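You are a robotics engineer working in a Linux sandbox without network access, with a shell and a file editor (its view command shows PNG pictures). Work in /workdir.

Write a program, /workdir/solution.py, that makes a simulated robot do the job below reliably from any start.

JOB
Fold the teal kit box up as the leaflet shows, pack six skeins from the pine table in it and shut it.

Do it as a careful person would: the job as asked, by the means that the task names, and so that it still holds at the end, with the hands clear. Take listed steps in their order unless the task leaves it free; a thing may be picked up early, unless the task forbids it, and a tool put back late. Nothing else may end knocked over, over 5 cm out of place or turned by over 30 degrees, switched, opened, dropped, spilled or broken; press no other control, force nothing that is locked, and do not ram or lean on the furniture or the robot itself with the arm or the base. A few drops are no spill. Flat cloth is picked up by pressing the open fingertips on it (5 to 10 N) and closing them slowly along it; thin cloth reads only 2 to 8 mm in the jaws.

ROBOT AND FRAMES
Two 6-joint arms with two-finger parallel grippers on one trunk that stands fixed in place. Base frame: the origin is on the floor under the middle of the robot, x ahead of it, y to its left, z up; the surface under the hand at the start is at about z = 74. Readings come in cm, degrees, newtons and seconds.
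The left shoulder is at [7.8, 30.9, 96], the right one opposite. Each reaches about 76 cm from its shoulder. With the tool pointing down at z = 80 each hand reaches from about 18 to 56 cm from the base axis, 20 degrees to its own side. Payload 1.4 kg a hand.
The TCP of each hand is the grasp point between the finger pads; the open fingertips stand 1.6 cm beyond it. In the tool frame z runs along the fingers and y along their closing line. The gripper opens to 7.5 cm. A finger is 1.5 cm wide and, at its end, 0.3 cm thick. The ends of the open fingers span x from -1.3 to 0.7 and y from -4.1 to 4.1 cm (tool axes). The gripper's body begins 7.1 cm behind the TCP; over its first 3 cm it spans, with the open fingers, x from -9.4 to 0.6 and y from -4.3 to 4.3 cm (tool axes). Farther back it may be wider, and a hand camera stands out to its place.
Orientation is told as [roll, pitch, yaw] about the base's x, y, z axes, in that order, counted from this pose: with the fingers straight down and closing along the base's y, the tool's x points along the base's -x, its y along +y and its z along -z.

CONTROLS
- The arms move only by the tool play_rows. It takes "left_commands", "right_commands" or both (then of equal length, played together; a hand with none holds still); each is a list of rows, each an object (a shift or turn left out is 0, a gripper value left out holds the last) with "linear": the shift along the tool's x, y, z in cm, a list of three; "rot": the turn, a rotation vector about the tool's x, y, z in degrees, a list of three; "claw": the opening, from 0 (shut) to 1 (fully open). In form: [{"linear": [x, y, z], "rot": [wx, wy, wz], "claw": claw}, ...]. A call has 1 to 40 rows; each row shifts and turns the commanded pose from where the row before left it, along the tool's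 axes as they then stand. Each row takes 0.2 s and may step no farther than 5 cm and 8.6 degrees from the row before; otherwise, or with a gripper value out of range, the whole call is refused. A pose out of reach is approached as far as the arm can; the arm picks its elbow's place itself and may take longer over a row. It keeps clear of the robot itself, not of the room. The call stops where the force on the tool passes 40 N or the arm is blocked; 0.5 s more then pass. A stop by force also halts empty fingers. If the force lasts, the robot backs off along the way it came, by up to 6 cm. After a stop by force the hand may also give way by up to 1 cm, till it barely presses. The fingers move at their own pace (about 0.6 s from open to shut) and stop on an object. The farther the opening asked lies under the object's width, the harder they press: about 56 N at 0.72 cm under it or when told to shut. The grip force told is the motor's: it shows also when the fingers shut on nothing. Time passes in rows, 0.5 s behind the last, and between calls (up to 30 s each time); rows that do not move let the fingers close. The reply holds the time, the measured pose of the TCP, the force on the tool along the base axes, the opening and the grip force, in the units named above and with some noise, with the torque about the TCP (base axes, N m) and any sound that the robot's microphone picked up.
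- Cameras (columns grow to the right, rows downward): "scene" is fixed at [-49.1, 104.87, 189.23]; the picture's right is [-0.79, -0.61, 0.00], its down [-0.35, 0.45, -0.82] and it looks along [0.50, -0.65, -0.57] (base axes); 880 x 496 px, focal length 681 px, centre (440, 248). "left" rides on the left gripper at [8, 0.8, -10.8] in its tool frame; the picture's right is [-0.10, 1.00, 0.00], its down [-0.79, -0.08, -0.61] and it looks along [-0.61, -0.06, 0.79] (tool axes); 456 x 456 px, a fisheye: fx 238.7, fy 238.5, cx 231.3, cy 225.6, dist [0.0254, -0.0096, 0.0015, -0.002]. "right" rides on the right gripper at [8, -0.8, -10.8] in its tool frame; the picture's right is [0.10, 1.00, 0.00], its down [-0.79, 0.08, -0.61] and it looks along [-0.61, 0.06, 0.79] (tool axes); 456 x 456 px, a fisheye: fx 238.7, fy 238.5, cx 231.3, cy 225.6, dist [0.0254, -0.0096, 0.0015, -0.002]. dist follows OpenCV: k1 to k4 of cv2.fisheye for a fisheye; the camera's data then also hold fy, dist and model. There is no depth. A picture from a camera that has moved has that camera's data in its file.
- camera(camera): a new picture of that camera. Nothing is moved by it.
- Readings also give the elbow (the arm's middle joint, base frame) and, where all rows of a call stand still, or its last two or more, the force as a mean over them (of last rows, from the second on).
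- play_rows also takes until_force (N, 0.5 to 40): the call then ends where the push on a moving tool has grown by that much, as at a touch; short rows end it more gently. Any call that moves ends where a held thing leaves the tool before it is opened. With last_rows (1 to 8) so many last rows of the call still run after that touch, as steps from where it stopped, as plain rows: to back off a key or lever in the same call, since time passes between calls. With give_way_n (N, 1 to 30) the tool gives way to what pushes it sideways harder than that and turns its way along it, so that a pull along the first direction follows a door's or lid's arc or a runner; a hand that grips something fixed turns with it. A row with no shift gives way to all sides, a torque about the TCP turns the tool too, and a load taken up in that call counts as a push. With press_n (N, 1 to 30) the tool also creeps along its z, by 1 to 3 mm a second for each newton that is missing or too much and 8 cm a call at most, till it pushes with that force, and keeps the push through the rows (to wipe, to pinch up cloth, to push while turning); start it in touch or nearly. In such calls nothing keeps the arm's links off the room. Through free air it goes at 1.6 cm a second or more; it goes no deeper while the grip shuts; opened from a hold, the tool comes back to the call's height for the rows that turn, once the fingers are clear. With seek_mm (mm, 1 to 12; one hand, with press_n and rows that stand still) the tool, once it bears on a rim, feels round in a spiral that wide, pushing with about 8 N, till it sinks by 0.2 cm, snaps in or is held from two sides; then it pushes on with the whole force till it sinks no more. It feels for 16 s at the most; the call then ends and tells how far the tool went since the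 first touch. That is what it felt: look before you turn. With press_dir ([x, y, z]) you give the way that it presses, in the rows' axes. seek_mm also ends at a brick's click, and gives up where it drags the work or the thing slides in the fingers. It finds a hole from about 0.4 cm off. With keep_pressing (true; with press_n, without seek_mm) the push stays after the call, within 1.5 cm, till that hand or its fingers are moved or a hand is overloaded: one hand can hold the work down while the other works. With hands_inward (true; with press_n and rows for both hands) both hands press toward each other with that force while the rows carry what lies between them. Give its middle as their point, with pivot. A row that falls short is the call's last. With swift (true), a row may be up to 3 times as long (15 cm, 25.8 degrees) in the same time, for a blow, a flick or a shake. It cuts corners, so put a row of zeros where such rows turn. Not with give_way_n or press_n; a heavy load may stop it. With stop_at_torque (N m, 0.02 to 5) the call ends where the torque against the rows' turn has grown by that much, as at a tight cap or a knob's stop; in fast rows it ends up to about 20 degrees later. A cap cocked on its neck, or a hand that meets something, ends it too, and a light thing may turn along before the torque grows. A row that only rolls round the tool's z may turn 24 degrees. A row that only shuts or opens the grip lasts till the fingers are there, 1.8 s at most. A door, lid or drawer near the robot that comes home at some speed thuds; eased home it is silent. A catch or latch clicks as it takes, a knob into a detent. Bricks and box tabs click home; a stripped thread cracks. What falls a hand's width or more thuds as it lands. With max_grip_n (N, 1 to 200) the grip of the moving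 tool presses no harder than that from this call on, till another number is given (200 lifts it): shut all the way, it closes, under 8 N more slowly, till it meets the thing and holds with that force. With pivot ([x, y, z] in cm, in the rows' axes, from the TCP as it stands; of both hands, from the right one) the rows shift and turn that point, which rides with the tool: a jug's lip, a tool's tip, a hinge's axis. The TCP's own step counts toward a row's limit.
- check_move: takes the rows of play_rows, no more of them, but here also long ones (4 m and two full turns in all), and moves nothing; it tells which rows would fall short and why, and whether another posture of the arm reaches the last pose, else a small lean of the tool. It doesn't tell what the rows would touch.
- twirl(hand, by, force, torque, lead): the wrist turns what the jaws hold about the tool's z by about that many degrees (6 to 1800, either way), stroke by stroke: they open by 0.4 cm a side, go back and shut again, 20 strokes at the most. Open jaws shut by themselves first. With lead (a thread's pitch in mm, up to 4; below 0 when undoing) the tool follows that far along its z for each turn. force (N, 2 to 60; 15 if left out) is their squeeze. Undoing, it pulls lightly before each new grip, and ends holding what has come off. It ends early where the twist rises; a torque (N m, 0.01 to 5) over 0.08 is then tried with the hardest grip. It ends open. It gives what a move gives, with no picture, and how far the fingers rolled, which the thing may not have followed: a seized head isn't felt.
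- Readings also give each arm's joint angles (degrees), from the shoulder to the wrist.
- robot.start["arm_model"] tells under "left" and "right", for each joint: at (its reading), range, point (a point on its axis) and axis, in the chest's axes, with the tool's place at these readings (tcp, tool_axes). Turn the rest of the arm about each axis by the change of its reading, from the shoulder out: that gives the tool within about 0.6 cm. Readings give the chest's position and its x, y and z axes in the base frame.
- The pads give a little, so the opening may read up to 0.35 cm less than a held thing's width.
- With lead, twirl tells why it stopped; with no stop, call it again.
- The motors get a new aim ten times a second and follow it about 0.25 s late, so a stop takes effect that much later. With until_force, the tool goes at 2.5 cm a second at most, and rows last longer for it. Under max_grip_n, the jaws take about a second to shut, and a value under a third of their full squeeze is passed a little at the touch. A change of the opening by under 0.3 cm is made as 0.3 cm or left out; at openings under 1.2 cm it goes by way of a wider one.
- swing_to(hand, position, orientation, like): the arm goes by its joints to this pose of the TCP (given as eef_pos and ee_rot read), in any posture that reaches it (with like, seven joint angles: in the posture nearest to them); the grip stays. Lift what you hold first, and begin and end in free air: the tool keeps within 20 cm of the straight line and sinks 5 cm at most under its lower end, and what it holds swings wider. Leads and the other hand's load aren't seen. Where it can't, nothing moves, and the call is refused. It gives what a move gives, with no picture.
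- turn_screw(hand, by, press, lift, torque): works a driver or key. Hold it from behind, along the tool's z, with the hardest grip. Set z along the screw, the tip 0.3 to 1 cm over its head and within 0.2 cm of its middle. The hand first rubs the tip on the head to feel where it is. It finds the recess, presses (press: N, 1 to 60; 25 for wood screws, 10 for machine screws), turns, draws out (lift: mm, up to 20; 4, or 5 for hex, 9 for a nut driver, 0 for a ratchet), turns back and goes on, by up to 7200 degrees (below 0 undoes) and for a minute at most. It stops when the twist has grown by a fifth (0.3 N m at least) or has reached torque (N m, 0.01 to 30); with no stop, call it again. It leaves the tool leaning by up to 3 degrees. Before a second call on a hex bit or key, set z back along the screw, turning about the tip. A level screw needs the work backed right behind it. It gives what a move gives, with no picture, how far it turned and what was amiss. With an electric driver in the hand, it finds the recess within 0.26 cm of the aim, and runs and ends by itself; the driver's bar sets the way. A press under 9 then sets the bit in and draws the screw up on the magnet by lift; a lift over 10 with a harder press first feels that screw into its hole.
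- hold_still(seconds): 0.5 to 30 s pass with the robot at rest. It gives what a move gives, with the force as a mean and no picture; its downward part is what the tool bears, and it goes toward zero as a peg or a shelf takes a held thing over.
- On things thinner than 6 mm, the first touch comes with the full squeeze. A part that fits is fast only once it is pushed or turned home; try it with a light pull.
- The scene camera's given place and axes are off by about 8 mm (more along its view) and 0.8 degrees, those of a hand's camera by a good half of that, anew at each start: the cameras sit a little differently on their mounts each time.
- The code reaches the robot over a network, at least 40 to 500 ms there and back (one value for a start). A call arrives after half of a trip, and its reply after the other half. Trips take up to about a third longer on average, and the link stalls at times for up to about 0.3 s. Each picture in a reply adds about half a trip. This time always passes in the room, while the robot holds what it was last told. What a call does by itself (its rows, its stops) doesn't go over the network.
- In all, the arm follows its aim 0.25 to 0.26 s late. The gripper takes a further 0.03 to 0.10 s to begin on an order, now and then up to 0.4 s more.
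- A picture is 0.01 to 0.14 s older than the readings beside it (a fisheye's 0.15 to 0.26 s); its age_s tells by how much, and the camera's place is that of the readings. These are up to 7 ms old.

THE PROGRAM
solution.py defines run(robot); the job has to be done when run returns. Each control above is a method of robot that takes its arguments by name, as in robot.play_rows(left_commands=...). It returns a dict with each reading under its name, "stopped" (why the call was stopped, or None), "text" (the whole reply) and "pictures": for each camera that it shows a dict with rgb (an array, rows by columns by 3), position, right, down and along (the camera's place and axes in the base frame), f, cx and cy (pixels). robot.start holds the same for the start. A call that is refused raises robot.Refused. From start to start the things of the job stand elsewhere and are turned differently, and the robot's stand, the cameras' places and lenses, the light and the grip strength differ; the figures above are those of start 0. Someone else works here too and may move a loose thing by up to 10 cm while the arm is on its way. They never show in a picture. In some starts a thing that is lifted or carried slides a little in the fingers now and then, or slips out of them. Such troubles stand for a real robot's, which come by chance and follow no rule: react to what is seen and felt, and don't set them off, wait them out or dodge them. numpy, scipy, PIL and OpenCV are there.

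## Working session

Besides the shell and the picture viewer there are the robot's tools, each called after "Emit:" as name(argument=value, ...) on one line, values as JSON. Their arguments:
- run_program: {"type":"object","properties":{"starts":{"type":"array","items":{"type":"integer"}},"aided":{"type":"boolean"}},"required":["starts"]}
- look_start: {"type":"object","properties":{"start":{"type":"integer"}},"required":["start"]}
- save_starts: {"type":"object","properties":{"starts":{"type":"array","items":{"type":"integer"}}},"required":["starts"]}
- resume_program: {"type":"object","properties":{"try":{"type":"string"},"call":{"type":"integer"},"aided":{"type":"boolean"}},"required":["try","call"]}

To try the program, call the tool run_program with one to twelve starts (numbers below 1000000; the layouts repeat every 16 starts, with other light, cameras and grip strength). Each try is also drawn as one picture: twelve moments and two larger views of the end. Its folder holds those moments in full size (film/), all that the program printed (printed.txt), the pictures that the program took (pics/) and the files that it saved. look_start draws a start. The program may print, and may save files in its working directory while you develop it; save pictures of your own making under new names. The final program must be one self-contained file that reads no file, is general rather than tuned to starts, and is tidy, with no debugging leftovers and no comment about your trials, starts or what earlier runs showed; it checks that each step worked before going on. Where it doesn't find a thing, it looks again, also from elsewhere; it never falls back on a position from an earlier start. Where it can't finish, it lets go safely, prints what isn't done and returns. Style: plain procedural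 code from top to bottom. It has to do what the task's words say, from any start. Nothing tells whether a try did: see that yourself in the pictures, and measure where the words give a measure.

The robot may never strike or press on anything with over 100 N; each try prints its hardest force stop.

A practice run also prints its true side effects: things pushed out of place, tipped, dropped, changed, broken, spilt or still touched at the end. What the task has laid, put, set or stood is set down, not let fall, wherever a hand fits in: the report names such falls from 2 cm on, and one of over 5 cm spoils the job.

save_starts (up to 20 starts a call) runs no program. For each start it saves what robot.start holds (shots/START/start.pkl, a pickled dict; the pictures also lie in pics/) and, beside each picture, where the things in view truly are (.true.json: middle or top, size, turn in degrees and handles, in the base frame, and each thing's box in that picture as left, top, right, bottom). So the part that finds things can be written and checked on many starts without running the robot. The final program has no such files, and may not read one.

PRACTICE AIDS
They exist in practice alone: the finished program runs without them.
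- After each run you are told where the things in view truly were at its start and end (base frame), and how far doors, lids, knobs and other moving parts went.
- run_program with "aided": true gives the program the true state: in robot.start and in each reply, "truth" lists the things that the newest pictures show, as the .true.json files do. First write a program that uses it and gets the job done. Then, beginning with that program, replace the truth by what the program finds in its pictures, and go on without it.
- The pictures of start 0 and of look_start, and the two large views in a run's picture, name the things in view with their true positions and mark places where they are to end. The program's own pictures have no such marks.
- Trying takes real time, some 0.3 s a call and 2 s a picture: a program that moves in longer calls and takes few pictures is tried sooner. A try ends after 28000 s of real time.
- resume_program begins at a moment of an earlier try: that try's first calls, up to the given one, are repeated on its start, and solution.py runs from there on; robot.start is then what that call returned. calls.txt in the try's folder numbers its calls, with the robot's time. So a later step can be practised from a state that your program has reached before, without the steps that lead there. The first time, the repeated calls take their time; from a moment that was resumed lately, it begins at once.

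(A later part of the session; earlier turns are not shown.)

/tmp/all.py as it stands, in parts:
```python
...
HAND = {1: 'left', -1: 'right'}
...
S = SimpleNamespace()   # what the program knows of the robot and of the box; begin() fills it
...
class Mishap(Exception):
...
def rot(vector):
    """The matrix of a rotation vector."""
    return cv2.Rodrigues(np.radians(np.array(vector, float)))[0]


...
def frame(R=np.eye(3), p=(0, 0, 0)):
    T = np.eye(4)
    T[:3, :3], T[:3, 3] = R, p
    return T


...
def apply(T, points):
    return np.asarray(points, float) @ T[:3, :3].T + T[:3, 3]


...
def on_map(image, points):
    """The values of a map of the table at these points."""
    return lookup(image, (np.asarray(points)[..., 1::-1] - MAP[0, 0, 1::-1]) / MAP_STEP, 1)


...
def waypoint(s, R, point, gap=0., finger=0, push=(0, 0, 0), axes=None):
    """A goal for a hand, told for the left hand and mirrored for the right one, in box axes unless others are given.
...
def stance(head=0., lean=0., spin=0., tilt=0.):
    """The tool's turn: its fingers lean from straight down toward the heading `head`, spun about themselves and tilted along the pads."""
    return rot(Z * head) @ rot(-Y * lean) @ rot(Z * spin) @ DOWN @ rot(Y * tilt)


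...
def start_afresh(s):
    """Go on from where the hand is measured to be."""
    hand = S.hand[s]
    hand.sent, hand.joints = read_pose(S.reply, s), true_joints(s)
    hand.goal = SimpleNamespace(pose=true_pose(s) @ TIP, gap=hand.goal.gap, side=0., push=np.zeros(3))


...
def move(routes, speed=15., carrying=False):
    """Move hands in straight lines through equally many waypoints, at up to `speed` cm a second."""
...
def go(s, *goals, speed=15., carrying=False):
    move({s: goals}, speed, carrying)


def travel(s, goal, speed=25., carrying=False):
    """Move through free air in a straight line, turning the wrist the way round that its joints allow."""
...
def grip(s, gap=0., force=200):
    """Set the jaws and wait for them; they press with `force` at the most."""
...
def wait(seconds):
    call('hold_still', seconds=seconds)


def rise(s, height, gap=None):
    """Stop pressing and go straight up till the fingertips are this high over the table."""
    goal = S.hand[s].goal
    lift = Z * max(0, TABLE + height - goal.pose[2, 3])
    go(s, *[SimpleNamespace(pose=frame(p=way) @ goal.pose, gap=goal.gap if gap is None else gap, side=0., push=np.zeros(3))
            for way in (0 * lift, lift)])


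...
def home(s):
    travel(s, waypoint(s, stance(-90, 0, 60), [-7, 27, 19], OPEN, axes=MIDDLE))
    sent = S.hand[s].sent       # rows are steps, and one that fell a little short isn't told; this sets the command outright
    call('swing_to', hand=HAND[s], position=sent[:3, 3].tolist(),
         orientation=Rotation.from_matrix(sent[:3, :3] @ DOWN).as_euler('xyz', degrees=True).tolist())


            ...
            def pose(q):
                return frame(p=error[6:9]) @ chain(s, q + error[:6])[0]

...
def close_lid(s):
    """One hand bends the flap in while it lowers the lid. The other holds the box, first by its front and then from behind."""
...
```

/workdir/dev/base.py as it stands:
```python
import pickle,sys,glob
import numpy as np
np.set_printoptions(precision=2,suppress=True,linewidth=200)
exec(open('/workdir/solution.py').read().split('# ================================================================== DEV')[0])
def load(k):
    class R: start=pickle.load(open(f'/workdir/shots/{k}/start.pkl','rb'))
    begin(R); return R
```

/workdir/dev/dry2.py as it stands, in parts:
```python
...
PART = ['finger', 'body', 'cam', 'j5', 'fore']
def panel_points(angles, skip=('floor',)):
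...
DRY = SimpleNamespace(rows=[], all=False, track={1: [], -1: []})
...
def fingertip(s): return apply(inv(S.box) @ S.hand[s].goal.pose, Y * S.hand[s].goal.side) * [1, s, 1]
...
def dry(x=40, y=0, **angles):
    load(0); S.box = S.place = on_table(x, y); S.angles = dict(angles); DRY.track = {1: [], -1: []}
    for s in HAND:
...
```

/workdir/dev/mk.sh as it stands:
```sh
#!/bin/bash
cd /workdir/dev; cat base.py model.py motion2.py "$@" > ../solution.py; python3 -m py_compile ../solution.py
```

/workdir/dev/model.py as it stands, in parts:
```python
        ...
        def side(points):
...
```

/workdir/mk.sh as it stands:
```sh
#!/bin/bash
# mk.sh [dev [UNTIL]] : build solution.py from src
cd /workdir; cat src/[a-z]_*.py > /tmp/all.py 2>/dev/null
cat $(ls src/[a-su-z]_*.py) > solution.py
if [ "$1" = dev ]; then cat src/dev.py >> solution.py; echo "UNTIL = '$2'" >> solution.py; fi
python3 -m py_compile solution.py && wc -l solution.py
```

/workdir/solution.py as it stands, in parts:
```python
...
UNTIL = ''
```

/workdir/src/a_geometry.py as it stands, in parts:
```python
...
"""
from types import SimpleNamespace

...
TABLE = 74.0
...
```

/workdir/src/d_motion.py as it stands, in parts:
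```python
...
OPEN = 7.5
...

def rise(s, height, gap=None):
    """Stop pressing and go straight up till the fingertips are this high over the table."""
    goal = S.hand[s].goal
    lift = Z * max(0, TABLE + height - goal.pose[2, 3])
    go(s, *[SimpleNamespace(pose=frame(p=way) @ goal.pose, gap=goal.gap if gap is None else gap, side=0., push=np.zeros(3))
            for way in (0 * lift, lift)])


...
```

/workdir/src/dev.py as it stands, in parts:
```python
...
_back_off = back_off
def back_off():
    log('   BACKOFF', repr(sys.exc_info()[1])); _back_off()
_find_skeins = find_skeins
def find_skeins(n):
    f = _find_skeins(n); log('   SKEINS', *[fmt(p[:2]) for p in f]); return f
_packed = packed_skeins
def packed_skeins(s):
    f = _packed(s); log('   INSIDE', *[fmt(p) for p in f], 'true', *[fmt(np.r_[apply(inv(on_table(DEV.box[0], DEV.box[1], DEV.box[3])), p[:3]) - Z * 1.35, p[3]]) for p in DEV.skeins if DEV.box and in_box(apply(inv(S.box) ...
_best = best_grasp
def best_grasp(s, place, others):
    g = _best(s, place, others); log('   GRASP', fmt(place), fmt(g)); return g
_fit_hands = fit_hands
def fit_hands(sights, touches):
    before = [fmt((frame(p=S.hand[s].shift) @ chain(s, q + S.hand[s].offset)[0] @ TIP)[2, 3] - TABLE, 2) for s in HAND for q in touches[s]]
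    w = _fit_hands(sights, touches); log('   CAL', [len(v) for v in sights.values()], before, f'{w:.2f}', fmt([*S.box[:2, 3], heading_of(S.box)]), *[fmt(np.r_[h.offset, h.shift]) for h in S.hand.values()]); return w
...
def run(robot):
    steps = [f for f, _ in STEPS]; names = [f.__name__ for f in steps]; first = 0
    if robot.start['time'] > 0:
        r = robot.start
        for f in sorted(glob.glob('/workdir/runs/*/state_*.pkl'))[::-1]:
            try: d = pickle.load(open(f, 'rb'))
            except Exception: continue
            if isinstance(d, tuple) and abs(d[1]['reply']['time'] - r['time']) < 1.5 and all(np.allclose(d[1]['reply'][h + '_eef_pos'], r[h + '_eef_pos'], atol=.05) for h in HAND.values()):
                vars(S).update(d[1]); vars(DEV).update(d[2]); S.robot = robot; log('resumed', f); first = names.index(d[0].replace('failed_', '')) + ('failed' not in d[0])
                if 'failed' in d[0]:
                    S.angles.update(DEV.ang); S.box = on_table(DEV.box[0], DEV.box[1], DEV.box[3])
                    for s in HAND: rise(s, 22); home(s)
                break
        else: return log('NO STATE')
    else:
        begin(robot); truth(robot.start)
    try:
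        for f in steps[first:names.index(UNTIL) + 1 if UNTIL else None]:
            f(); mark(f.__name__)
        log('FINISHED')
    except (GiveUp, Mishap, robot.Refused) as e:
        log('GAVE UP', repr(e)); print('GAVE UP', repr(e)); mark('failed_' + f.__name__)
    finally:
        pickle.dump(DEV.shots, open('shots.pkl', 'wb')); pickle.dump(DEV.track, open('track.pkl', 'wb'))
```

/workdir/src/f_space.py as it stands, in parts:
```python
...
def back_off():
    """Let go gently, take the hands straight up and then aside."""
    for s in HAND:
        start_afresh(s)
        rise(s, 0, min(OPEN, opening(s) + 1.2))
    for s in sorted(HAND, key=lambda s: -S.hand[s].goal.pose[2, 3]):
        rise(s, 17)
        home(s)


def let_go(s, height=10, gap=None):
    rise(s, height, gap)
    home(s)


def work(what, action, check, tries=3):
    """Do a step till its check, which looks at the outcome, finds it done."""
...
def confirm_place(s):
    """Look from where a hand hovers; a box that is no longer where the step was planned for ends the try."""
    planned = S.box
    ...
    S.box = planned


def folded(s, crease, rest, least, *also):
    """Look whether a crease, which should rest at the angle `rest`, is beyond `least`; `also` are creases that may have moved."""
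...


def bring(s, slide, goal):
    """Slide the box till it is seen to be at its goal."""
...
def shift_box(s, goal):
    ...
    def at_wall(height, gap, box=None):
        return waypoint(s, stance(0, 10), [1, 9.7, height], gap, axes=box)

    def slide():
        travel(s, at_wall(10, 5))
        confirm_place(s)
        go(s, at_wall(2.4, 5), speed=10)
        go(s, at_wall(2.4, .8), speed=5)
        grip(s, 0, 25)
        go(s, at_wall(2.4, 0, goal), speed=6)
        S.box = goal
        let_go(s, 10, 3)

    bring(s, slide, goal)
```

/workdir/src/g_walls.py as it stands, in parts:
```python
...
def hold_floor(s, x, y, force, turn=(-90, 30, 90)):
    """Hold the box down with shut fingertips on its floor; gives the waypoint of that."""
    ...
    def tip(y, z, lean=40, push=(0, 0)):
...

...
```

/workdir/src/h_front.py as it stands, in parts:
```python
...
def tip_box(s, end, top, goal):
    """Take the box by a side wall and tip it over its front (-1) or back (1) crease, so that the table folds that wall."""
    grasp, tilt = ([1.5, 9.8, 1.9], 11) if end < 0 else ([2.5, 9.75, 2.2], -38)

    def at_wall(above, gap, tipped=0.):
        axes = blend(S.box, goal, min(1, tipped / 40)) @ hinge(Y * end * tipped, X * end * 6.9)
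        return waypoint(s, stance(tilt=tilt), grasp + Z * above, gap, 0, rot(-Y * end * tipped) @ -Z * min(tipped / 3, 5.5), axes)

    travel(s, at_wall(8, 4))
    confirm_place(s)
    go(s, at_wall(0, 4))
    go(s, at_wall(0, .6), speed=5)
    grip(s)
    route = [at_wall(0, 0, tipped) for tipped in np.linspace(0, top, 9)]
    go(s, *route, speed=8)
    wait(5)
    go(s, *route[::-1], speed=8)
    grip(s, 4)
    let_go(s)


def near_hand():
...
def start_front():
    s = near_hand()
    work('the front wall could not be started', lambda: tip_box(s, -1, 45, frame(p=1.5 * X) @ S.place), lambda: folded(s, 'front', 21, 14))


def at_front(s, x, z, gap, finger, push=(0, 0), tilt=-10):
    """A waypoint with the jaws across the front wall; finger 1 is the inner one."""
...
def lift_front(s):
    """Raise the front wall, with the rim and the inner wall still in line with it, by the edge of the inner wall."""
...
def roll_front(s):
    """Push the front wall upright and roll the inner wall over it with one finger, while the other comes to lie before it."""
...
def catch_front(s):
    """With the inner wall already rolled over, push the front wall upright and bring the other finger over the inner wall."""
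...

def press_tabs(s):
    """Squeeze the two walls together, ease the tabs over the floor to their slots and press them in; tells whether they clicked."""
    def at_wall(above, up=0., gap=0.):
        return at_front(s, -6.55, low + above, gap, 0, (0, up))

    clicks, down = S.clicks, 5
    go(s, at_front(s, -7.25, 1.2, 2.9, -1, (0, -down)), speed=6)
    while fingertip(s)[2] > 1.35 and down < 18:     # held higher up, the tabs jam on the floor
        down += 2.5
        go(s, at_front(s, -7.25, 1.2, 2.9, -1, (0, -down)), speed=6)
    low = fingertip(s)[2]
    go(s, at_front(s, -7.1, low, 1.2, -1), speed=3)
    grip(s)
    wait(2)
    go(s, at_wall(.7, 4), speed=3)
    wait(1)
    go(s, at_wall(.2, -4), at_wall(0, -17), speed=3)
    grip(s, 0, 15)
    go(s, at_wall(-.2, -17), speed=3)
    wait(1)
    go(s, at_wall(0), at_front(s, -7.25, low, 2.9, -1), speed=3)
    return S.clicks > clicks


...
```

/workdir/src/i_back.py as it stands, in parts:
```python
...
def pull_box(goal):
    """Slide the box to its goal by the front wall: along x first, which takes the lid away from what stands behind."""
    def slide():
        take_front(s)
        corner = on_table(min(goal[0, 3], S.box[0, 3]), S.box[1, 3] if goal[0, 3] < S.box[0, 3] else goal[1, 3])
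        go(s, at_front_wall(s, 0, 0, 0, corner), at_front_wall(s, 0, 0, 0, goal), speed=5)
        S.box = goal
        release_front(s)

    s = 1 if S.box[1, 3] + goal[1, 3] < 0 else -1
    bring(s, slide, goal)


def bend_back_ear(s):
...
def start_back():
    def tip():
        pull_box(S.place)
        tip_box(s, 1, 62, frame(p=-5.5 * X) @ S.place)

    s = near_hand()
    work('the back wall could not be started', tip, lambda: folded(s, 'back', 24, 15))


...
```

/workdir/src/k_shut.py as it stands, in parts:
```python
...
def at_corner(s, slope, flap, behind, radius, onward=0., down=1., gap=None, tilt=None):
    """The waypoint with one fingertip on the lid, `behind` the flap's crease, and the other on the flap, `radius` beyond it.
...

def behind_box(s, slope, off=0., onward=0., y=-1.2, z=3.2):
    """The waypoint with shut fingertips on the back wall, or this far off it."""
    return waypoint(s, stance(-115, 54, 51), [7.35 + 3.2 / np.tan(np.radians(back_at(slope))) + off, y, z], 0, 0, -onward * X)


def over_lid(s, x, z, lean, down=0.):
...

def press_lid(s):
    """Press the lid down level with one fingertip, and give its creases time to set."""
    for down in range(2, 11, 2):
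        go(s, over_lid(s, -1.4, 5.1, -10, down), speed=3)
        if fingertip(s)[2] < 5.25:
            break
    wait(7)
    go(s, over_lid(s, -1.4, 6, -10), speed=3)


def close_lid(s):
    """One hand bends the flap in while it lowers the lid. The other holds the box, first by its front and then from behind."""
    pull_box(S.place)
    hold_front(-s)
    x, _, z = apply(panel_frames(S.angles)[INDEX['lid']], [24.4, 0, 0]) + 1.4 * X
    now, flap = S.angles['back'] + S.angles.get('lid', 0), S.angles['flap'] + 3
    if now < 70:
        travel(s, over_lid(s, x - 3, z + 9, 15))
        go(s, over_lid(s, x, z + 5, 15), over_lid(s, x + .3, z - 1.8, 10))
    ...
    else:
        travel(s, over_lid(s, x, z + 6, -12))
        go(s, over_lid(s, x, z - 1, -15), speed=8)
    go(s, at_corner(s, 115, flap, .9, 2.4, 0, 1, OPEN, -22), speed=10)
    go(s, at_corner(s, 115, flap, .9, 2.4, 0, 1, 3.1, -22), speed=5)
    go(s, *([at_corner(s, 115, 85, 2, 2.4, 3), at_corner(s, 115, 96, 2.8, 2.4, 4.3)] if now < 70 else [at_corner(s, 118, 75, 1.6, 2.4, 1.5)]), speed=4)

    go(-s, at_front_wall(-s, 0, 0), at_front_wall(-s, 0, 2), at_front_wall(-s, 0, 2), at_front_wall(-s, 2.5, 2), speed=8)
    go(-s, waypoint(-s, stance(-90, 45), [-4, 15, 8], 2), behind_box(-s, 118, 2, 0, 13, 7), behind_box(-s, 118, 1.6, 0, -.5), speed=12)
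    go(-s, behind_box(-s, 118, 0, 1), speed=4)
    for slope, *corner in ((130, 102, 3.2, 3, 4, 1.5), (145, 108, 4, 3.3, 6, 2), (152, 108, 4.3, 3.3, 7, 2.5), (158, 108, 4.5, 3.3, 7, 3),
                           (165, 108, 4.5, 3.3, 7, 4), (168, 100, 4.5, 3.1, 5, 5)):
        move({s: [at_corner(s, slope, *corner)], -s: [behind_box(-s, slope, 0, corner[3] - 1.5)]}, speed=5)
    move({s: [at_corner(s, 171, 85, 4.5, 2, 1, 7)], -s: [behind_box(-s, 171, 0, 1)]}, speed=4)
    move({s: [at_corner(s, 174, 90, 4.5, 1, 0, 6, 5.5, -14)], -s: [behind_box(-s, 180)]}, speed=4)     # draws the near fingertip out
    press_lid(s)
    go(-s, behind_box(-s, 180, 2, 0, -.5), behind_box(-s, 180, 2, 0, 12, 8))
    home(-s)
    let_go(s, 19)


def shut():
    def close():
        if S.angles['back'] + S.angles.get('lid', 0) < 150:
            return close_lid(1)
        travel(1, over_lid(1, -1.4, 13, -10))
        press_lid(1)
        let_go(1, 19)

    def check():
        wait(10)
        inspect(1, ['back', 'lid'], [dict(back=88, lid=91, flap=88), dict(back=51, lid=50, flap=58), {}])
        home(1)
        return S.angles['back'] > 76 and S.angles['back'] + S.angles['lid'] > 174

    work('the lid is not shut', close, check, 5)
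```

View /workdir/runs/073_start10/film.png

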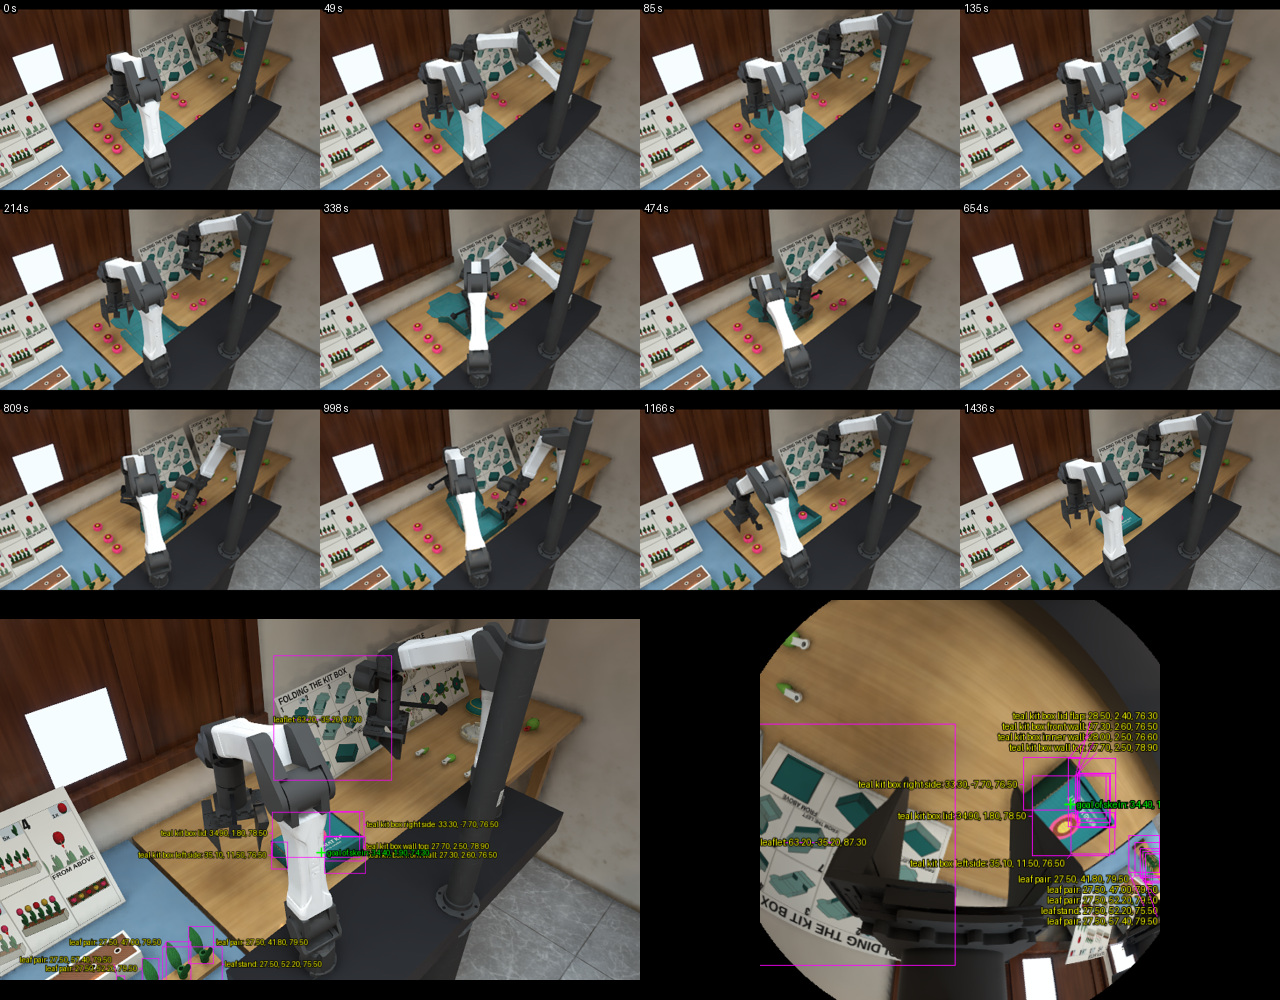

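```bash
cd /workdir; ./mk.sh dev >/dev/null; cat > tmp/d2.py <<'EOF'
exec(open('/workdir/dev/base.py').read()); exec(open('/workdir/dev/dry2.py').read())
import json
def opening(s): return .9
for k in range(16):
    T=[t for f in glob.glob(f'shots/{k}/pics/*true.json') for t in (lambda j: j if isinstance(j,list) else j.get('things',j))(json.load(open(f)))]
    L={tuple(t['centre']):t for t in T if 'leaflet' in t['name']}
    for c,t in L.items(): print(k,{a:b for a,b in t.items() if a not in ('box','name')})
dry(34.5,1.3,back=44,flap=54); close_lid(1)
for X_ in DRY.track[-1][::2]:
    i=np.argmax(X_[:,0]+X_[:,3]); print(X_[2,:3], PART[int(X_[i,4])], X_[i,:4]) if X_[i,0]+X_[i,3]>53 else 0
EOF
python3 tmp/d2.py
```

```text
   R close_lid:1589 lim=1.5j4
   R close_lid:1597 lim=1.5j4
[ 38.94 -12.6   81.51] j5 [ 51.79 -21.29  94.93   3.3 ]
[ 43.7  -11.94  81.07] j5 [ 58.38 -21.22  91.91   3.3 ]
[43.57 -7.45 79.81] j5 [ 58.53 -16.1   91.09   3.3 ]
[43.44 -2.95 78.54] j5 [ 58.37 -11.03  90.55   3.3 ]
[43.31  1.55 77.27] j5 [58.09 -6.01 90.01  3.3 ]
[42.24  2.01 77.27] j5 [56.98 -5.44 90.16  3.3 ]
[41.71  2.25 77.27] j5 [56.42 -5.16 90.24  3.3 ]
[41.71  2.25 77.27] j5 [56.42 -5.16 90.24  3.3 ]
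[41.71  2.25 77.27] j5 [56.42 -5.16 90.24  3.3 ]
[41.71  2.25 77.27] j5 [56.42 -5.16 90.24  3.3 ]
[41.71  2.25 77.27] j5 [56.42 -5.16 90.24  3.3 ]
[41.71  2.25 77.27] j5 [56.42 -5.16 90.24  3.3 ]
[41.71  2.25 77.27] j5 [56.42 -5.16 90.24  3.3 ]
[41.71  2.25 77.27] j5 [56.42 -5.16 90.24  3.3 ]
[41.71  2.25 77.27] j5 [56.42 -5.16 90.24  3.3 ]
[41.71  2.25 77.27] j5 [56.42 -5.16 90.24  3.3 ]
[41.71  2.25 77.27] j5 [56.42 -5.16 90.24  3.3 ]
[41.71  2.25 77.27] j5 [56.42 -5.16 90.24  3.3 ]
[41.71  2.25 77.27] j5 [56.42 -5.16 90.24  3.3 ]
[41.71  2.25 77.27] j5 [56.42 -5.16 90.24  3.3 ]
[41.71  2.25 77.27] j5 [56.42 -5.16 90.24  3.3 ]
[41.71  2.25 77.27] j5 [56.42 -5.16 90.24  3.3 ]
[43.71 -0.95 78.23] j5 [58.59 -8.8  90.55  3.3 ]
[43.71 -5.95 80.15] j5 [ 58.66 -14.41  91.67   3.3 ]
[ 43.7  -10.94  82.07] j5 [ 58.38 -20.11  93.08   3.3 ]
[ 40.42 -14.25  85.04] j5 [ 55.36 -21.1   98.01   3.3 ]
[ 37.18 -17.23  87.81] j5 [ 51.88 -21.91 102.51   3.3 ]
```

```bash
cd /workdir; ls shots shots/0 shots/0/pics; python3 - <<'EOF'
import json,glob
for k in range(16):
    seen=set()
    for f in glob.glob(f'shots/{k}/**/*true*',recursive=True):
        j=json.load(open(f))
        j=j if isinstance(j,list) else list(j.values())[-1]
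        for t in j:
            if isinstance(t,dict) and 'leaflet' in t['name'] and str(t.get('centre')) not in seen:
                seen.add(str(t.get('centre'))); print(k,{a:b for a,b in t.items() if a not in('box',)})
EOF
```

```text
shots:
0
1
10
11
12
13
14
15
2
3
4
5
6
7
8
9

shots/0:
pics
start.pkl

shots/0/pics:
000_left.json
000_left.png
000_left.true.json
000_right.json
000_right.png
000_right.true.json
000_scene.json
000_scene.png
000_scene.true.json
```

```bash
cd /workdir; head -c 700 shots/10/pics/000_right.true.json; echo; cat shots/*/pics/*.true.json | grep -o '"name": "[^"]*"' | sort | uniq -c | sort -rn | head -40; grep -il leaflet shots/*/pics/*.true.json | head
```

```text
{"time_s": 0.0, "things": [{"name": "teal kit box", "centre": [31.9, 6.9, 74.1], "size": [19.3, 13.8, 0.3], "yaw": -95.0, "tilt": 0, "foot_top_z": [74.0, 74.3], "box": [401, 146, 477, 223]}, {"name": "skein", "centre": [36.8, -20.1, 75.3], "size": [4.8, 4.7, 2.7], "yaw": -8.0, "tilt": 0, "foot_top_z": [74.0, 76.7], "box": [338, 181, 364, 207]}, {"name": "teal kit box inside", "top": [32.1, 6.9, 74.3], "size": [16.6, 10.1], "yaw": -95.0}, {"name": "skein", "centre": [44.7, -22.2, 75.3], "size": [4.8, 4.7, 2.7], "yaw": 25.0, "tilt": 0, "foot_top_z": [74.0, 76.7], "box": [315, 215, 339, 238]}, {"name": "skein", "centre": [36.7, 27.1, 75.3], "size": [4.8, 4.7, 2.7], "yaw": 170.0, "tilt": 0, "foo
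    288 "name": "skein"
    108 "name": "leaf pair"
     48 "name": "teal kit box"
     48 "name": "teal kit box inside"
     27 "name": "teal kit box wall top"
     27 "name": "teal kit box left front ear"
     27 "name": "teal kit box front wall"
     24 "name": "teal kit box right side"
     24 "name": "teal kit box right front ear"
     24 "name": "teal kit box left side"
     21 "name": "teal kit box inner wall"
     21 "name": "leaf stand"
     18 "name": "teal kit box right back ear"
     15 "name": "teal kit box left back ear"
     12 "name": "short flipper"
     12 "name": "long flipper"
      9 "name": "white planter"
      6 "name": "teal kit box back wall"
      3 "name": "turtle tail"
      3 "name": "teal kit box right lid wing"
      3 "name": "teal kit box left lid wing"
```

```bash
cd /workdir; cat x/maps2.py; cat > tmp/m3.py <<'EOF'
exec(open('/workdir/dev/base.py').read())
ims=[]
for f in sorted(glob.glob('runs/07[23]_start*/state_get_ready.pkl'),key=lambda f:int(f.split('start')[1].split('/')[0])):
    d=pickle.load(open(f,'rb'))[1]; room=d['room']
    k=f.split('start')[1].split('/')[0]
    out=[]
    for y in (5,0,-5,-10,-15,-20,-25,-30):
        xs=np.arange(40,89,.25); r=on_map(room,np.c_[xs,np.full(len(xs),y)])
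        out.append(xs[np.argmax(r<.1)] if (r<.1).any() else 99)
    print(k,np.round(out), d['place'][:2,3])
EOF
python3 tmp/m3.py
```

```text
exec(open('/workdir/dev/base.py').read())
ims=[]
for run in sorted(glob.glob('runs/'+sys.argv[1]+'*')):
    k=int(run.split('start')[1]); load(k%16); shots=[d for d in pickle.load(open(run+'/shots.pkl','rb')) if d['at'].startswith('calib')][-14:]
    b=shots[0]['tbox']; st=pickle.load(open(run+'/state_get_ready.pkl','rb'))[1]; B=st['box']; sights=[]
    for d in shots:
        S.box=B; view=make_view(d['pic']); fit=find_box(view,d['camera'],{},(.01,.01,2,4),(30,20,12,8,5,3,2.5,2.5))
        if fit: sights.append(SimpleNamespace(view=view,camera=fit.camera))
    S.box=B; map_table(sights)
    acc=np.zeros(MAP.shape[:2]+(3,))
    for d,o in ((shots[6],sights[6]),(shots[-1],sights[-1])):
        uv=pixels(o.view,B@o.camera,MAP); m=(MAP[...,1]*d['s']>=0); acc[m]=np.dstack([lookup(d['pic']['rgb'][...,c],uv) for c in range(3)])[m]
    im=acc.astype(np.uint8)
    for lv,c in ((.1,(255,255,255)),(3.2,(0,255,0))): cv2.drawContours(im,cv2.findContours(np.uint8(S.room>lv),cv2.RETR_LIST,cv2.CHAIN_APPROX_NONE)[0],-1,c,1)
    im=np.ascontiguousarray(im[::-1,::-1])
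    for y in (25,0,-25): cv2.line(im,(int((50-y)*4),300),(int((50-y)*4),320),(255,255,255),1)
    for x in (25,50): cv2.line(im,(0,int((90-x)*4)),(20,int((90-x)*4)),(255,255,255),1)
    cv2.putText(im,f'{k} n{len(sights)}',(5,25),0,.7,(255,255,0),2); ims.append(im)
while len(ims)%3: ims.append(ims[0]*0)
cv2.imwrite('tmp/v.png',np.vstack([np.hstack(ims[k:k+3]) for k in range(0,len(ims),3)])[...,::-1])
1 [79. 79. 79. 79. 80. 79. 60. 60.] [40.  0.]
2 [74. 74. 74. 74. 74. 74. 74. 54.] [40. -4.]
3 [80. 80. 80. 80. 80. 80. 60. 60.] [40.  0.]
4 [84. 84. 84. 84. 84. 84. 84. 65.] [40. -4.]
5 [79. 79. 79. 79. 79. 79. 79. 60.] [40. -4.]
6 [74. 74. 74. 74. 74. 74. 74. 54.] [40. -4.]
7 [74. 74. 74. 74. 74. 55. 55. 55.] [40.  0.]
8 [74. 74. 74. 74. 74. 74. 53. 53.] [40. -4.]
9 [84. 84. 84. 84. 84. 84. 64. 64.] [40. -5.]
10 [74. 74. 74. 74. 53. 53. 53. 54.] [40.  2.]
11 [74. 74. 74. 74. 55. 55. 55. 55.] [40.  5.]
12 [78. 78. 79. 79. 79. 79. 79. 57.] [40.  -4.5]
13 [74. 74. 74. 74. 74. 54. 54. 54.] [40.  0.]
14 [74. 74. 74. 74. 74. 55. 55. 54.] [40.  0.]
15 [79. 79. 79. 80. 80. 59. 59. 59.] [40.   0.5]
16 [84. 84. 84. 84. 84. 84. 62. 62.] [40.  -4.5]
```

```bash
cd /workdir; python3 - <<'EOF'
import re
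p='src/k_shut.py'; s=open(p).read()
old=s[s.index('def press_lid(s):'):s.index('def close_lid(s):')]
new='''def on_lid(s, z, down=0.):
    """The waypoint with shut fingertips on the lid, near its front and toward the hand's own side."""
    return waypoint(s, stance(-90, 42, 30), [-3.6, 5.6, z], 0, 0, -down * Z)


def press_lid(s):
    """Press the lid down level, and give its creases time to set."""
    for down in range(2, 13, 2):
        go(s, on_lid(s, 5, down), speed=3)
        if fingertip(s)[2] < 5.15:
            break
    wait(7)
    go(s, on_lid(s, 6.5), speed=3)
    let_go(s, 14)


'''
s=s.replace(old,new)
old=s[s.index("    go(-s, waypoint(-s, stance(-90, 45), [-4, 15, 8], 2)"):s.index("    go(-s, behind_box(-s, 118, 0, 1), speed=4)")]
new='''    go(-s, waypoint(-s, stance(-90, 45), [-4, 15, 8], 2), waypoint(-s, stance(-70, 45, 10), [11, 13, 7], 0),
       waypoint(-s, stance(-85, 50, 30), [11, 3, 5], 0), behind_box(-s, 118, 1.6, 0, -.5), speed=12)
'''
s=s.replace(old,new)
old=s[s.index("    move({s: [at_corner(s, 171, 85"):s.index("def shut():")]
new='''    move({s: [at_corner(s, 170, 95, 4.5, 2.8, 0, 5)], -s: [behind_box(-s, 172)]}, speed=4)

    go(-s, behind_box(-s, 172, 2, 0, -.5), waypoint(-s, stance(-90, 48, 30), [9.5, 4, 8.5], 0), on_lid(-s, 9), on_lid(-s, 7.2), speed=10)
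    go(-s, on_lid(-s, 6.2, 2), on_lid(-s, 6.2, 9), speed=3)
    go(s, over_corner(s, 0, 5.5), over_corner(s, 1.5, 5.8), over_corner(s, 4, 6), speed=4)
    let_go(s, 17)
    press_lid(-s)


'''
s=s.replace(old,new)
s=s.replace('''def behind_box(''','''def over_corner(s, height, gap):
    """The waypoint that draws the fingers off the nearly shut lid, along their length and toward the front."""
    return waypoint(s, rot(-Y * 20) @ stance(-90, 25), [-1.3 - .4 * height, 2, 6.5 + height], gap, 1)


def behind_box(''')
s=s.replace('''        travel(1, over_lid(1, -1.4, 13, -10))
        press_lid(1)
        let_go(1, 19)
''','''        travel(1, on_lid(1, 13))
        press_lid(1)
''')
open(p,'w').write(s)

p='src/h_front.py' if 'def press_tabs' in open('src/h_front.py').read() else None
s=open(p).read()
old=s[s.index('def press_tabs(s):'):]
new='''def squeeze_front(s):
    """Squeeze the two walls together low down, which slides the tabs over the floor to their slots."""
    for x, z, gap, down in ((-7.3, 3.4, 4.6, 6), (-7.3, 2.5, 4.2, 7), (-7.25, 1.7, 3.6, 6)):
        go(s, at_front(s, x, z, gap, -1, (0, -down)), speed=6)
    for down in np.arange(5, 20, 2.5):
        go(s, at_front(s, -7.25, 1.2, 2.9, -1, (0, -down)), speed=6)
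        if fingertip(s)[2] < 1.35:      # held higher up, the tabs jam on the floor
            break
    low = fingertip(s)[2]
    go(s, at_front(s, -7.1, low, 1.2, -1), speed=3)
    grip(s)
    wait(2)
    if opening(s) > 1.1:
        go(s, at_front(s, -6.55, low + .7, 0, 0, (0, 4)), speed=3)
        wait(1)
    go(s, at_front(s, -6.55, low, 0, 0), speed=3)
    grip(s, 0, 15)


def press_rim(s):
    """Press on the rim till the tabs click into their slots; the other hand lets the walls go meanwhile."""
    def at(z, down=0.):
        return waypoint(s, stance(-90, 30, 90), [-6.5, 6, z], push=-down * Z)

    clicks = S.clicks
    rise(s, 8)
    go(s, at(8), at(6.2))
    go(s, at(5.1, 2), speed=2.5)
    go(s, at(5.1, 18))
    grip(-s, 2.2)
    for down in (18, 24, 30):
        go(s, at(5, down))
        wait(1)
        if S.clicks > clicks or fingertip(s)[2] < 4:
            break


def lock_front():
    def fold():
        shift_box(-s, S.place)
        hold_floor(-s, 5.5, 3, 24, (-110, 32, 75))
        if S.angles['front'] < 40:
            lift_front(s)
        if S.angles.get('inner', 0) < 25:
            roll_front(s)
        else:
            catch_front(s)
        squeeze_front(s)
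        press_rim(-s)
        let_go(-s)
        let_go(s)

    def check():
        states = [dict(front=front, rim=rim, inner=inner) for front, rim, inner in ((89.5, 80, 99), (52, 55, 55), (52, 55, 5), (35, 0, 0))]
        inspect(-s, ['front'], states)
        home(-s)
        return S.angles['front'] > 82      # only the tabs can hold it up like that

    s = -near_hand()
    work('the inner wall is not locked', fold, check, 4)
    S.angles.update(front=89.5, rim=80, inner=99)
'''
s=s.replace(old,new)
s=s.replace('''    go(s, *route, speed=8)
    wait(5)
    go(s, *route[::-1], speed=8)
''','''    go(s, *route, speed=8, carrying=True)
    wait(5)
    go(s, *route[::-1], speed=8, carrying=True)
''')
s=s.replace('''    s = near_hand()
    work('the front wall could not be started', lambda: tip_box(s, -1, 45, frame(p=1.5 * X) @ S.place), lambda: folded(s, 'front', 21, 14))
''','''    def tip():
        shift_box(s, S.place)
        tip_box(s, -1, 45, frame(p=1.5 * X) @ S.place)

    s = near_hand()
    work('the front wall could not be started', tip, lambda: folded(s, 'front', 21, 17), 5)
''')
open(p,'w').write(s)

p='src/f_space.py'; s=open(p).read()
s=s.replace('''        start_afresh(s)
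        rise(s, 0, min''','''        rise(s, 0, min''')
open(p,'w').write(s)
EOF
./mk.sh dev; cat > tmp/d2.py <<'EOF'
exec(open('/workdir/dev/base.py').read()); exec(open('/workdir/dev/dry2.py').read())
def opening(s): return .9
DRY.all=True
dry(34.5,1.3,back=44,flap=54); close_lid(1)
A=dict(back=89,lid=29,flap=90,front=90,rim=80,inner=99)
for s in HAND: A.update({(n,s):90 for n in ('side','front ear','back ear','wing')})
P=cKDTree(apply(S.box,panel_points(A)))
for X_ in DRY.track[-1][20::2]:
    Y_=X_[X_[:,1]-X_[:,3]<-10]; i=np.argmax(Y_[:,0]+Y_[:,3]); d=P.query(X_[:,:3])[0]-X_[:,3]
    print(X_[2,:3], PART[int(Y_[i,4])], Y_[i,:4], f'{d.min():.1f}', PART[int(X_[d.argmin(),4])]) if Y_[i,0]+Y_[i,3]>45 and abs(X_[2,0]-41.71)>.02 else 0
dry(40,0,front=21); S.clicks=0
def shift_box(*a): pass
def inspect(*a): pass
lock_front()
EOF
python3 tmp/d2.py
```

```text
1824 solution.py
   R take_front:1301 lim=20.9j4 hands=21.0finger/finger plat=8.5finger tab=12.7cam miss=0.1 ymax=0.0
   R take_front:1303 lim=37.4j3 hands=21.6finger/finger plat=8.5finger tab=5.7cam miss=0.1 ymax=0.0
   R take_front:1304 lim=37.4j3 hands=23.5finger/finger plat=8.9body tab=5.7cam miss=0.1 ymax=0.0
   R hold_front:1312 lim=37.4j3 hands=23.8finger/finger plat=8.9body tab=5.7cam miss=0.1 ymax=0.0
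   L close_lid:1602 lim=17.4j4 hands=8.5finger/j5 plat=15.9finger tab=25.7cam miss=0.2 ymax=0.0
   L close_lid:1603 lim=31.4j3 hands=8.9finger/j5 plat=20.6fore tab=15.4cam miss=0.2 ymax=4.3
   L close_lid:1604 lim=16.1j4 hands=5.0finger/j5 plat=19.3finger tab=15.8cam miss=0.2 ymax=4.3
   L close_lid:1609 lim=8.4j4 hands=5.0finger/j5 plat=14.6finger tab=22.3cam miss=0.2 ymax=0.0
   L close_lid:1610 lim=6.0j4 hands=4.9finger/j5 plat=15.9finger tab=21.5cam miss=0.2 ymax=0.0
   L close_lid:1611 lim=10.6j4 hands=4.5finger/j5 plat=18.4finger tab=19.9cam miss=0.2 ymax=0.0
   R close_lid:1613 lim=37.4j3 hands=4.4finger/j5 plat=8.9body tab=5.7cam miss=0.1 ymax=0.0
   R close_lid:1614 lim=9.4j3 hands=4.4finger/body plat=9.4body tab=3.8cam miss=0.2 ymax=0.0
   R close_lid:1616 lim=13.8j3 hands=4.6finger/fore plat=15.8fore tab=3.8cam miss=0.2 ymax=0.0
   LR close_lid:1619 lim=17.2j4 hands=5.1finger/fore plat=13.9finger tab=3.8cam miss=0.2 ymax=0.0
   LR close_lid:1619 lim=21.2j3 hands=8.0finger/fore plat=10.3finger tab=3.8cam miss=0.2 ymax=4.7
   LR close_lid:1619 lim=21.2j3 hands=8.3finger/finger plat=8.8finger tab=3.8cam miss=0.2 ymax=5.7
   LR close_lid:1619 lim=21.2j3 hands=8.4finger/finger plat=7.9finger tab=3.8cam miss=0.2 ymax=6.3
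   LR close_lid:1619 lim=21.2j3 hands=8.6finger/finger plat=6.4body tab=3.8cam miss=0.2 ymax=19.7
   LR close_lid:1619 lim=21.2j3 hands=8.5finger/finger plat=6.4body tab=3.8cam miss=0.2 ymax=19.7
   LR close_lid:1620 lim=21.2j3 hands=8.5finger/finger plat=6.6finger tab=3.8cam miss=0.2 ymax=19.7
   R close_lid:1622 lim=4.9j3 hands=1.0finger/finger plat=8.5cam tab=3.8cam miss=0.2 ymax=0.0
   R close_lid:1623 lim=48.4j3 hands=1.0finger/finger plat=8.5cam tab=8.3cam miss=0.1 ymax=0.0
   L close_lid:1624 lim=38.5j3 hands=1.0finger/finger plat=5.1finger tab=10.6cam miss=0.1 ymax=20.2
   L close_lid:1625 lim=40.4j3 hands=2.3finger/body plat=5.1finger tab=14.8cam miss=0.1 ymax=5.7
   L home:618 lim=16.1j4 hands=6.9finger/body plat=8.4finger tab=22.9cam miss=0.1 ymax=0.0
   R press_lid:1587 lim=47.6j3 hands=21.9finger/finger plat=8.5cam tab=7.1cam miss=0.1 ymax=0.0
   R press_lid:1591 lim=47.9j3 hands=21.6finger/finger plat=8.5cam tab=7.6cam miss=0.1 ymax=0.0
   R press_lid:1592 lim=48.6j3 hands=19.9finger/finger plat=8.5cam tab=8.6cam miss=0.1 ymax=0.0
   R home:618 lim=16.0j4 hands=21.5finger/finger plat=8.8cam tab=17.9cam miss=0.1 ymax=0.0
[ 38.43 -12.67  81.41] j5 [ 43.39 -20.99  99.87   3.3 ] 3.4 finger
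[ 42.96 -12.13  81.12] j5 [ 46.74 -20.32 100.01   3.3 ] 4.5 finger
[45.23 -9.88 80.57] j5 [ 49.19 -18.2   99.45   3.3 ] 4.1 finger
[45.23 -5.88 79.79] j5 [ 50.65 -14.74  98.14   3.3 ] 3.5 finger
[45.23 -1.88 79.  ] j5 [ 52.04 -11.28  96.69   3.3 ] 3.3 finger
[44.26 -0.17 78.14] j5 [55.35 -8.89 93.79  3.3 ] 2.5 finger
[43.31  1.55 77.27] j5 [55.81 -7.03 90.07  3.3 ] 1.6 finger
[42.24  2.01 77.27] body [51.9  -9.94 91.54  3.  ] 0.6 finger
[42.71  1.9  77.27] fore [51.59 -8.3  97.55  3.8 ] 1.0 finger
[43.72  0.43 78.58] j5 [57.   -7.51 92.74  3.3 ] 1.9 finger
[43.73 -1.79 81.2 ] j5 [ 53.64 -10.26  97.73   3.3 ] 2.7 finger
[41.87 -3.13 82.58] j5 [ 49.91 -11.44 100.22   3.3 ] 1.8 finger
[38.13 -3.59 82.73] j5 [ 46.06 -11.25 100.73   3.3 ] -0.6 finger
[34.39 -4.04 82.88] j5 [ 42.18 -11.01 101.23   3.3 ] -1.1 finger
[ 29.84 -23.73  93.15] j5 [ 42.23 -23.75 111.23   3.3 ] 13.1 finger
   R hold_floor:1035 lim=1.5j3 hands=23.5finger/body plat=16.2cam tab=16.7body miss=0.8 ymax=0.0
   R hold_floor:1037 lim=4.0j3 hands=24.0finger/body plat=16.3fore tab=6.9body miss=0.2 ymax=0.0
   R hold_floor:1038 lim=14.1j3 hands=27.1finger/body plat=16.0fore tab=5.6body miss=0.2 ymax=0.0
   R hold_floor:1039 lim=14.3j3 hands=27.3finger/fore plat=16.0fore tab=5.6body miss=0.2 ymax=0.0
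   L lift_front:1191 lim=19.6j4 hands=10.7j5/fore plat=4.9finger tab=17.7body miss=0.1 ymax=9.0
   L lift_front:1193 lim=47.7j4 hands=9.4j5/fore plat=4.8body tab=10.5body miss=0.1 ymax=6.8
   L lift_front:1194 lim=49.1j4 hands=8.9j5/fore plat=5.4body tab=10.5body miss=0.1 ymax=6.2
   L lift_front:1195 lim=38.9j4 hands=7.2j5/fore plat=6.7body tab=11.8body miss=0.2 ymax=7.1
   L lift_front:1197 lim=41.3j4 hands=7.7j5/fore plat=7.9body tab=15.7body miss=0.2 ymax=6.9
   L roll_front:1206 lim=42.0j4 hands=9.9j5/fore plat=7.4body tab=18.7body miss=0.1 ymax=6.4
   L roll_front:1207 lim=46.5j4 hands=10.1j5/fore plat=6.4body tab=15.1body miss=0.1 ymax=7.1
   L roll_front:1208 lim=38.8j4 hands=7.9j5/fore plat=7.3body tab=15.4body miss=0.2 ymax=7.1
   L roll_front:1210 lim=37.8j4 hands=7.5j5/fore plat=14.6body tab=17.7body miss=0.2 ymax=6.5
   L roll_front:1210 lim=39.2j4 hands=7.1j5/fore plat=15.7body tab=16.7body miss=0.2 ymax=6.7
   L roll_front:1210 lim=40.8j4 hands=7.0j5/fore plat=14.6finger tab=15.1body miss=0.2 ymax=7.1
   L roll_front:1210 lim=43.7j4 hands=6.8finger/body plat=14.7finger tab=13.6body miss=0.2 ymax=7.3
   L squeeze_front:1224 lim=46.4j4 hands=6.6finger/body plat=14.9finger tab=12.1body miss=0.2 ymax=7.5
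   L squeeze_front:1224 lim=49.6j4 hands=6.7finger/body plat=15.0finger tab=11.2body miss=0.2 ymax=7.5
   L squeeze_front:1224 lim=51.4j4 hands=7.1finger/body plat=15.1finger tab=10.4body miss=0.2 ymax=19.6
   L squeeze_front:1226 lim=52.7j4 hands=7.8finger/body plat=14.9body tab=9.9body miss=0.2 ymax=19.6
   L squeeze_front:1230 lim=53.1j4 hands=8.0j5/fore plat=14.2body tab=9.9body miss=0.2 ymax=19.6
   L squeeze_front:1236 lim=53.6j4 hands=8.2j5/fore plat=14.1body tab=9.9body miss=0.2 ymax=19.6
   R press_rim:1246 lim=5.6j3 hands=5.6j5/body plat=16.0fore tab=5.6body miss=0.2 ymax=0.0
   R press_rim:1247 lim=25.1j4 hands=3.2j5/body plat=6.8cam tab=12.1body miss=0.2 ymax=0.0
   R press_rim:1248 lim=60.8j5 hands=4.0finger/finger plat=6.7cam tab=11.0body miss=0.2 ymax=0.0
   R press_rim:1249 lim=60.8j5 hands=4.0finger/finger plat=6.7cam tab=11.0body miss=0.2 ymax=0.0
   R press_rim:1252 lim=60.8j5 hands=4.0finger/finger plat=6.7cam tab=10.9body miss=0.2 ymax=0.0
   R press_rim:1252 lim=60.8j5 hands=4.0finger/finger plat=6.7cam tab=10.9body miss=0.2 ymax=0.0
   R press_rim:1252 lim=60.8j5 hands=4.0finger/finger plat=6.7cam tab=10.9body miss=0.2 ymax=0.0
   R fold:1270 lim=52.5j4 hands=3.4finger/finger plat=6.7cam tab=10.9body miss=0.2 ymax=0.0
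   R home:618 lim=16.0j4 hands=5.8j5/finger plat=8.9cam tab=18.0body miss=0.1 ymax=0.0
   L fold:1271 lim=36.7j4 hands=14.1j5/finger plat=14.1body tab=9.9body miss=0.2 ymax=19.6
   L home:618 lim=16.1j4 hands=16.8j5/finger plat=14.0finger tab=19.7body miss=0.1 ymax=8.8
   R home:618 lim=16.0j4 hands=34.5finger/finger plat=14.8finger tab=27.7body miss=0.1 ymax=0.0
```

```bash
cd /workdir; python3 - <<'EOF'
p='src/k_shut.py'; s=open(p).read()
s=s.replace("stance(-90, 42, 30), [-3.6, 5.6, z]","stance(-90, 50, 30), [-3.6, 6, z]")
open(p,'w').write(s)
p='src/f_space.py'; s=open(p).read()
old=s[s.index('def back_off():'):s.index('def let_go(')]
new='''def back_off():
    """Let go gently, take the hands straight up and then aside; a hand that can't get past the robot's body first goes farther out."""
    for s in HAND:
        with suppress(Mishap):
            rise(s, 0, min(OPEN, opening(s) + 1.2))
    for s in sorted(HAND, key=lambda s: -S.hand[s].goal.pose[2, 3]):
        for out in (0, 0, 4, 4):
            with suppress(Mishap):
                rise(s, 17, out=out)
                home(s)
                break


'''
s=s.replace(old,new)
s=s.replace('''        return waypoint(s, stance(0, 10), [1, 9.7, height], gap, axes=box)

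    def slide():
        travel(s, at_wall(10, 5))
        confirm_place(s)
        go(s, at_wall(2.4, 5), speed=10)
        go(s, at_wall(2.4, .8), speed=5)
        grip(s, 0, 25)
        go(s, at_wall(2.4, 0, goal), speed=6)
        S.box = goal
        let_go(s, 10, 3)
''','''        return waypoint(s, stance(0, np.clip(2.5 * (S.box[0, 3] - 28), 0, 10)), [1, 9.7, height], gap, axes=box)

    def slide():
        travel(s, at_wall(10, 4.5))
        confirm_place(s)
        go(s, at_wall(3.1, 4.5), speed=10)
        go(s, at_wall(3.1, .8), speed=5)
        grip(s, 0, 25)
        go(s, at_wall(3.1, 0, goal), speed=6)
        S.box = goal
        let_go(s, 10, 3)
''')
open(p,'w').write(s)
p='src/d_motion.py'; s=open(p).read()
s=s.replace('''def rise(s, height, gap=None):
    """Stop pressing and go straight up till the fingertips are this high over the table."""
    goal = S.hand[s].goal
    lift = Z * max(0, TABLE + height - goal.pose[2, 3])
''','''def rise(s, height, gap=None, out=0.):
    """Stop pressing and go up till the fingertips are this high over the table, and `out` farther from the robot."""
    goal = S.hand[s].goal
    lift = Z * max(0, TABLE + height - goal.pose[2, 3]) + X * out
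''')
open(p,'w').write(s)
p='src/a_geometry.py'; s=open(p).read()
s=s.replace("from types import","from contextlib import suppress\nfrom types import")
open(p,'w').write(s)
p='src/i_back.py'; s=open(p).read()
s=s.replace('''    s = 1 if S.box[1, 3] + goal[1, 3] < 0 else -1
    bring(s, slide, goal)''','''    s = 1 if S.box[1, 3] + goal[1, 3] < 0 else -1
    if S.box[0, 3] < 28:        # the front wall is too near the robot's body for a hand
        shift_box(s, goal)
    bring(s, slide, goal)''')
open(p,'w').write(s)
p='src/dev.py'; s=open(p).read()
s=s.replace("steps[first:names.index(UNTIL) + 1 if UNTIL else None]","steps[first:first + 1 if UNTIL == 'one' else names.index(UNTIL) + 1 if UNTIL else None]")
open(p,'w').write(s)
EOF
./mk.sh dev one; python3 tmp/d2.py | grep -E 'close_lid:16(2[5-9]|3)|press_lid'
```

```text
1831 solution.py
   LR close_lid:1626 lim=17.2j4 hands=5.1finger/fore plat=13.9finger tab=3.8cam miss=0.2 ymax=0.0
   LR close_lid:1626 lim=21.2j3 hands=8.0finger/fore plat=10.3finger tab=3.8cam miss=0.2 ymax=4.7
   LR close_lid:1626 lim=21.2j3 hands=8.3finger/finger plat=8.8finger tab=3.8cam miss=0.2 ymax=5.7
   LR close_lid:1626 lim=21.2j3 hands=8.4finger/finger plat=7.9finger tab=3.8cam miss=0.2 ymax=6.3
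   LR close_lid:1626 lim=21.2j3 hands=8.6finger/finger plat=6.4body tab=3.8cam miss=0.2 ymax=19.7
   LR close_lid:1626 lim=21.2j3 hands=8.5finger/finger plat=6.4body tab=3.8cam miss=0.2 ymax=19.7
   LR close_lid:1627 lim=21.2j3 hands=8.5finger/finger plat=6.6finger tab=3.8cam miss=0.2 ymax=19.7
   R close_lid:1629 lim=4.9j3 hands=2.2finger/finger plat=8.5cam tab=3.8cam miss=0.2 ymax=0.0
   R close_lid:1630 lim=43.4j3 hands=2.3finger/finger plat=8.6cam tab=6.2cam miss=0.1 ymax=0.0
   L close_lid:1631 lim=38.5j3 hands=2.4finger/finger plat=5.1finger tab=10.6cam miss=0.1 ymax=20.2
   L close_lid:1632 lim=40.4j3 hands=4.3finger/finger plat=5.1finger tab=14.8cam miss=0.1 ymax=5.7
   R press_lid:1594 lim=42.8j3 hands=23.6finger/finger plat=8.7cam tab=5.0cam miss=0.1 ymax=0.0
   R press_lid:1598 lim=43.0j3 hands=23.4finger/finger plat=8.6cam tab=5.5cam miss=0.1 ymax=0.0
   R press_lid:1599 lim=43.5j3 hands=21.6finger/finger plat=8.5cam tab=6.5cam miss=0.1 ymax=0.0
```

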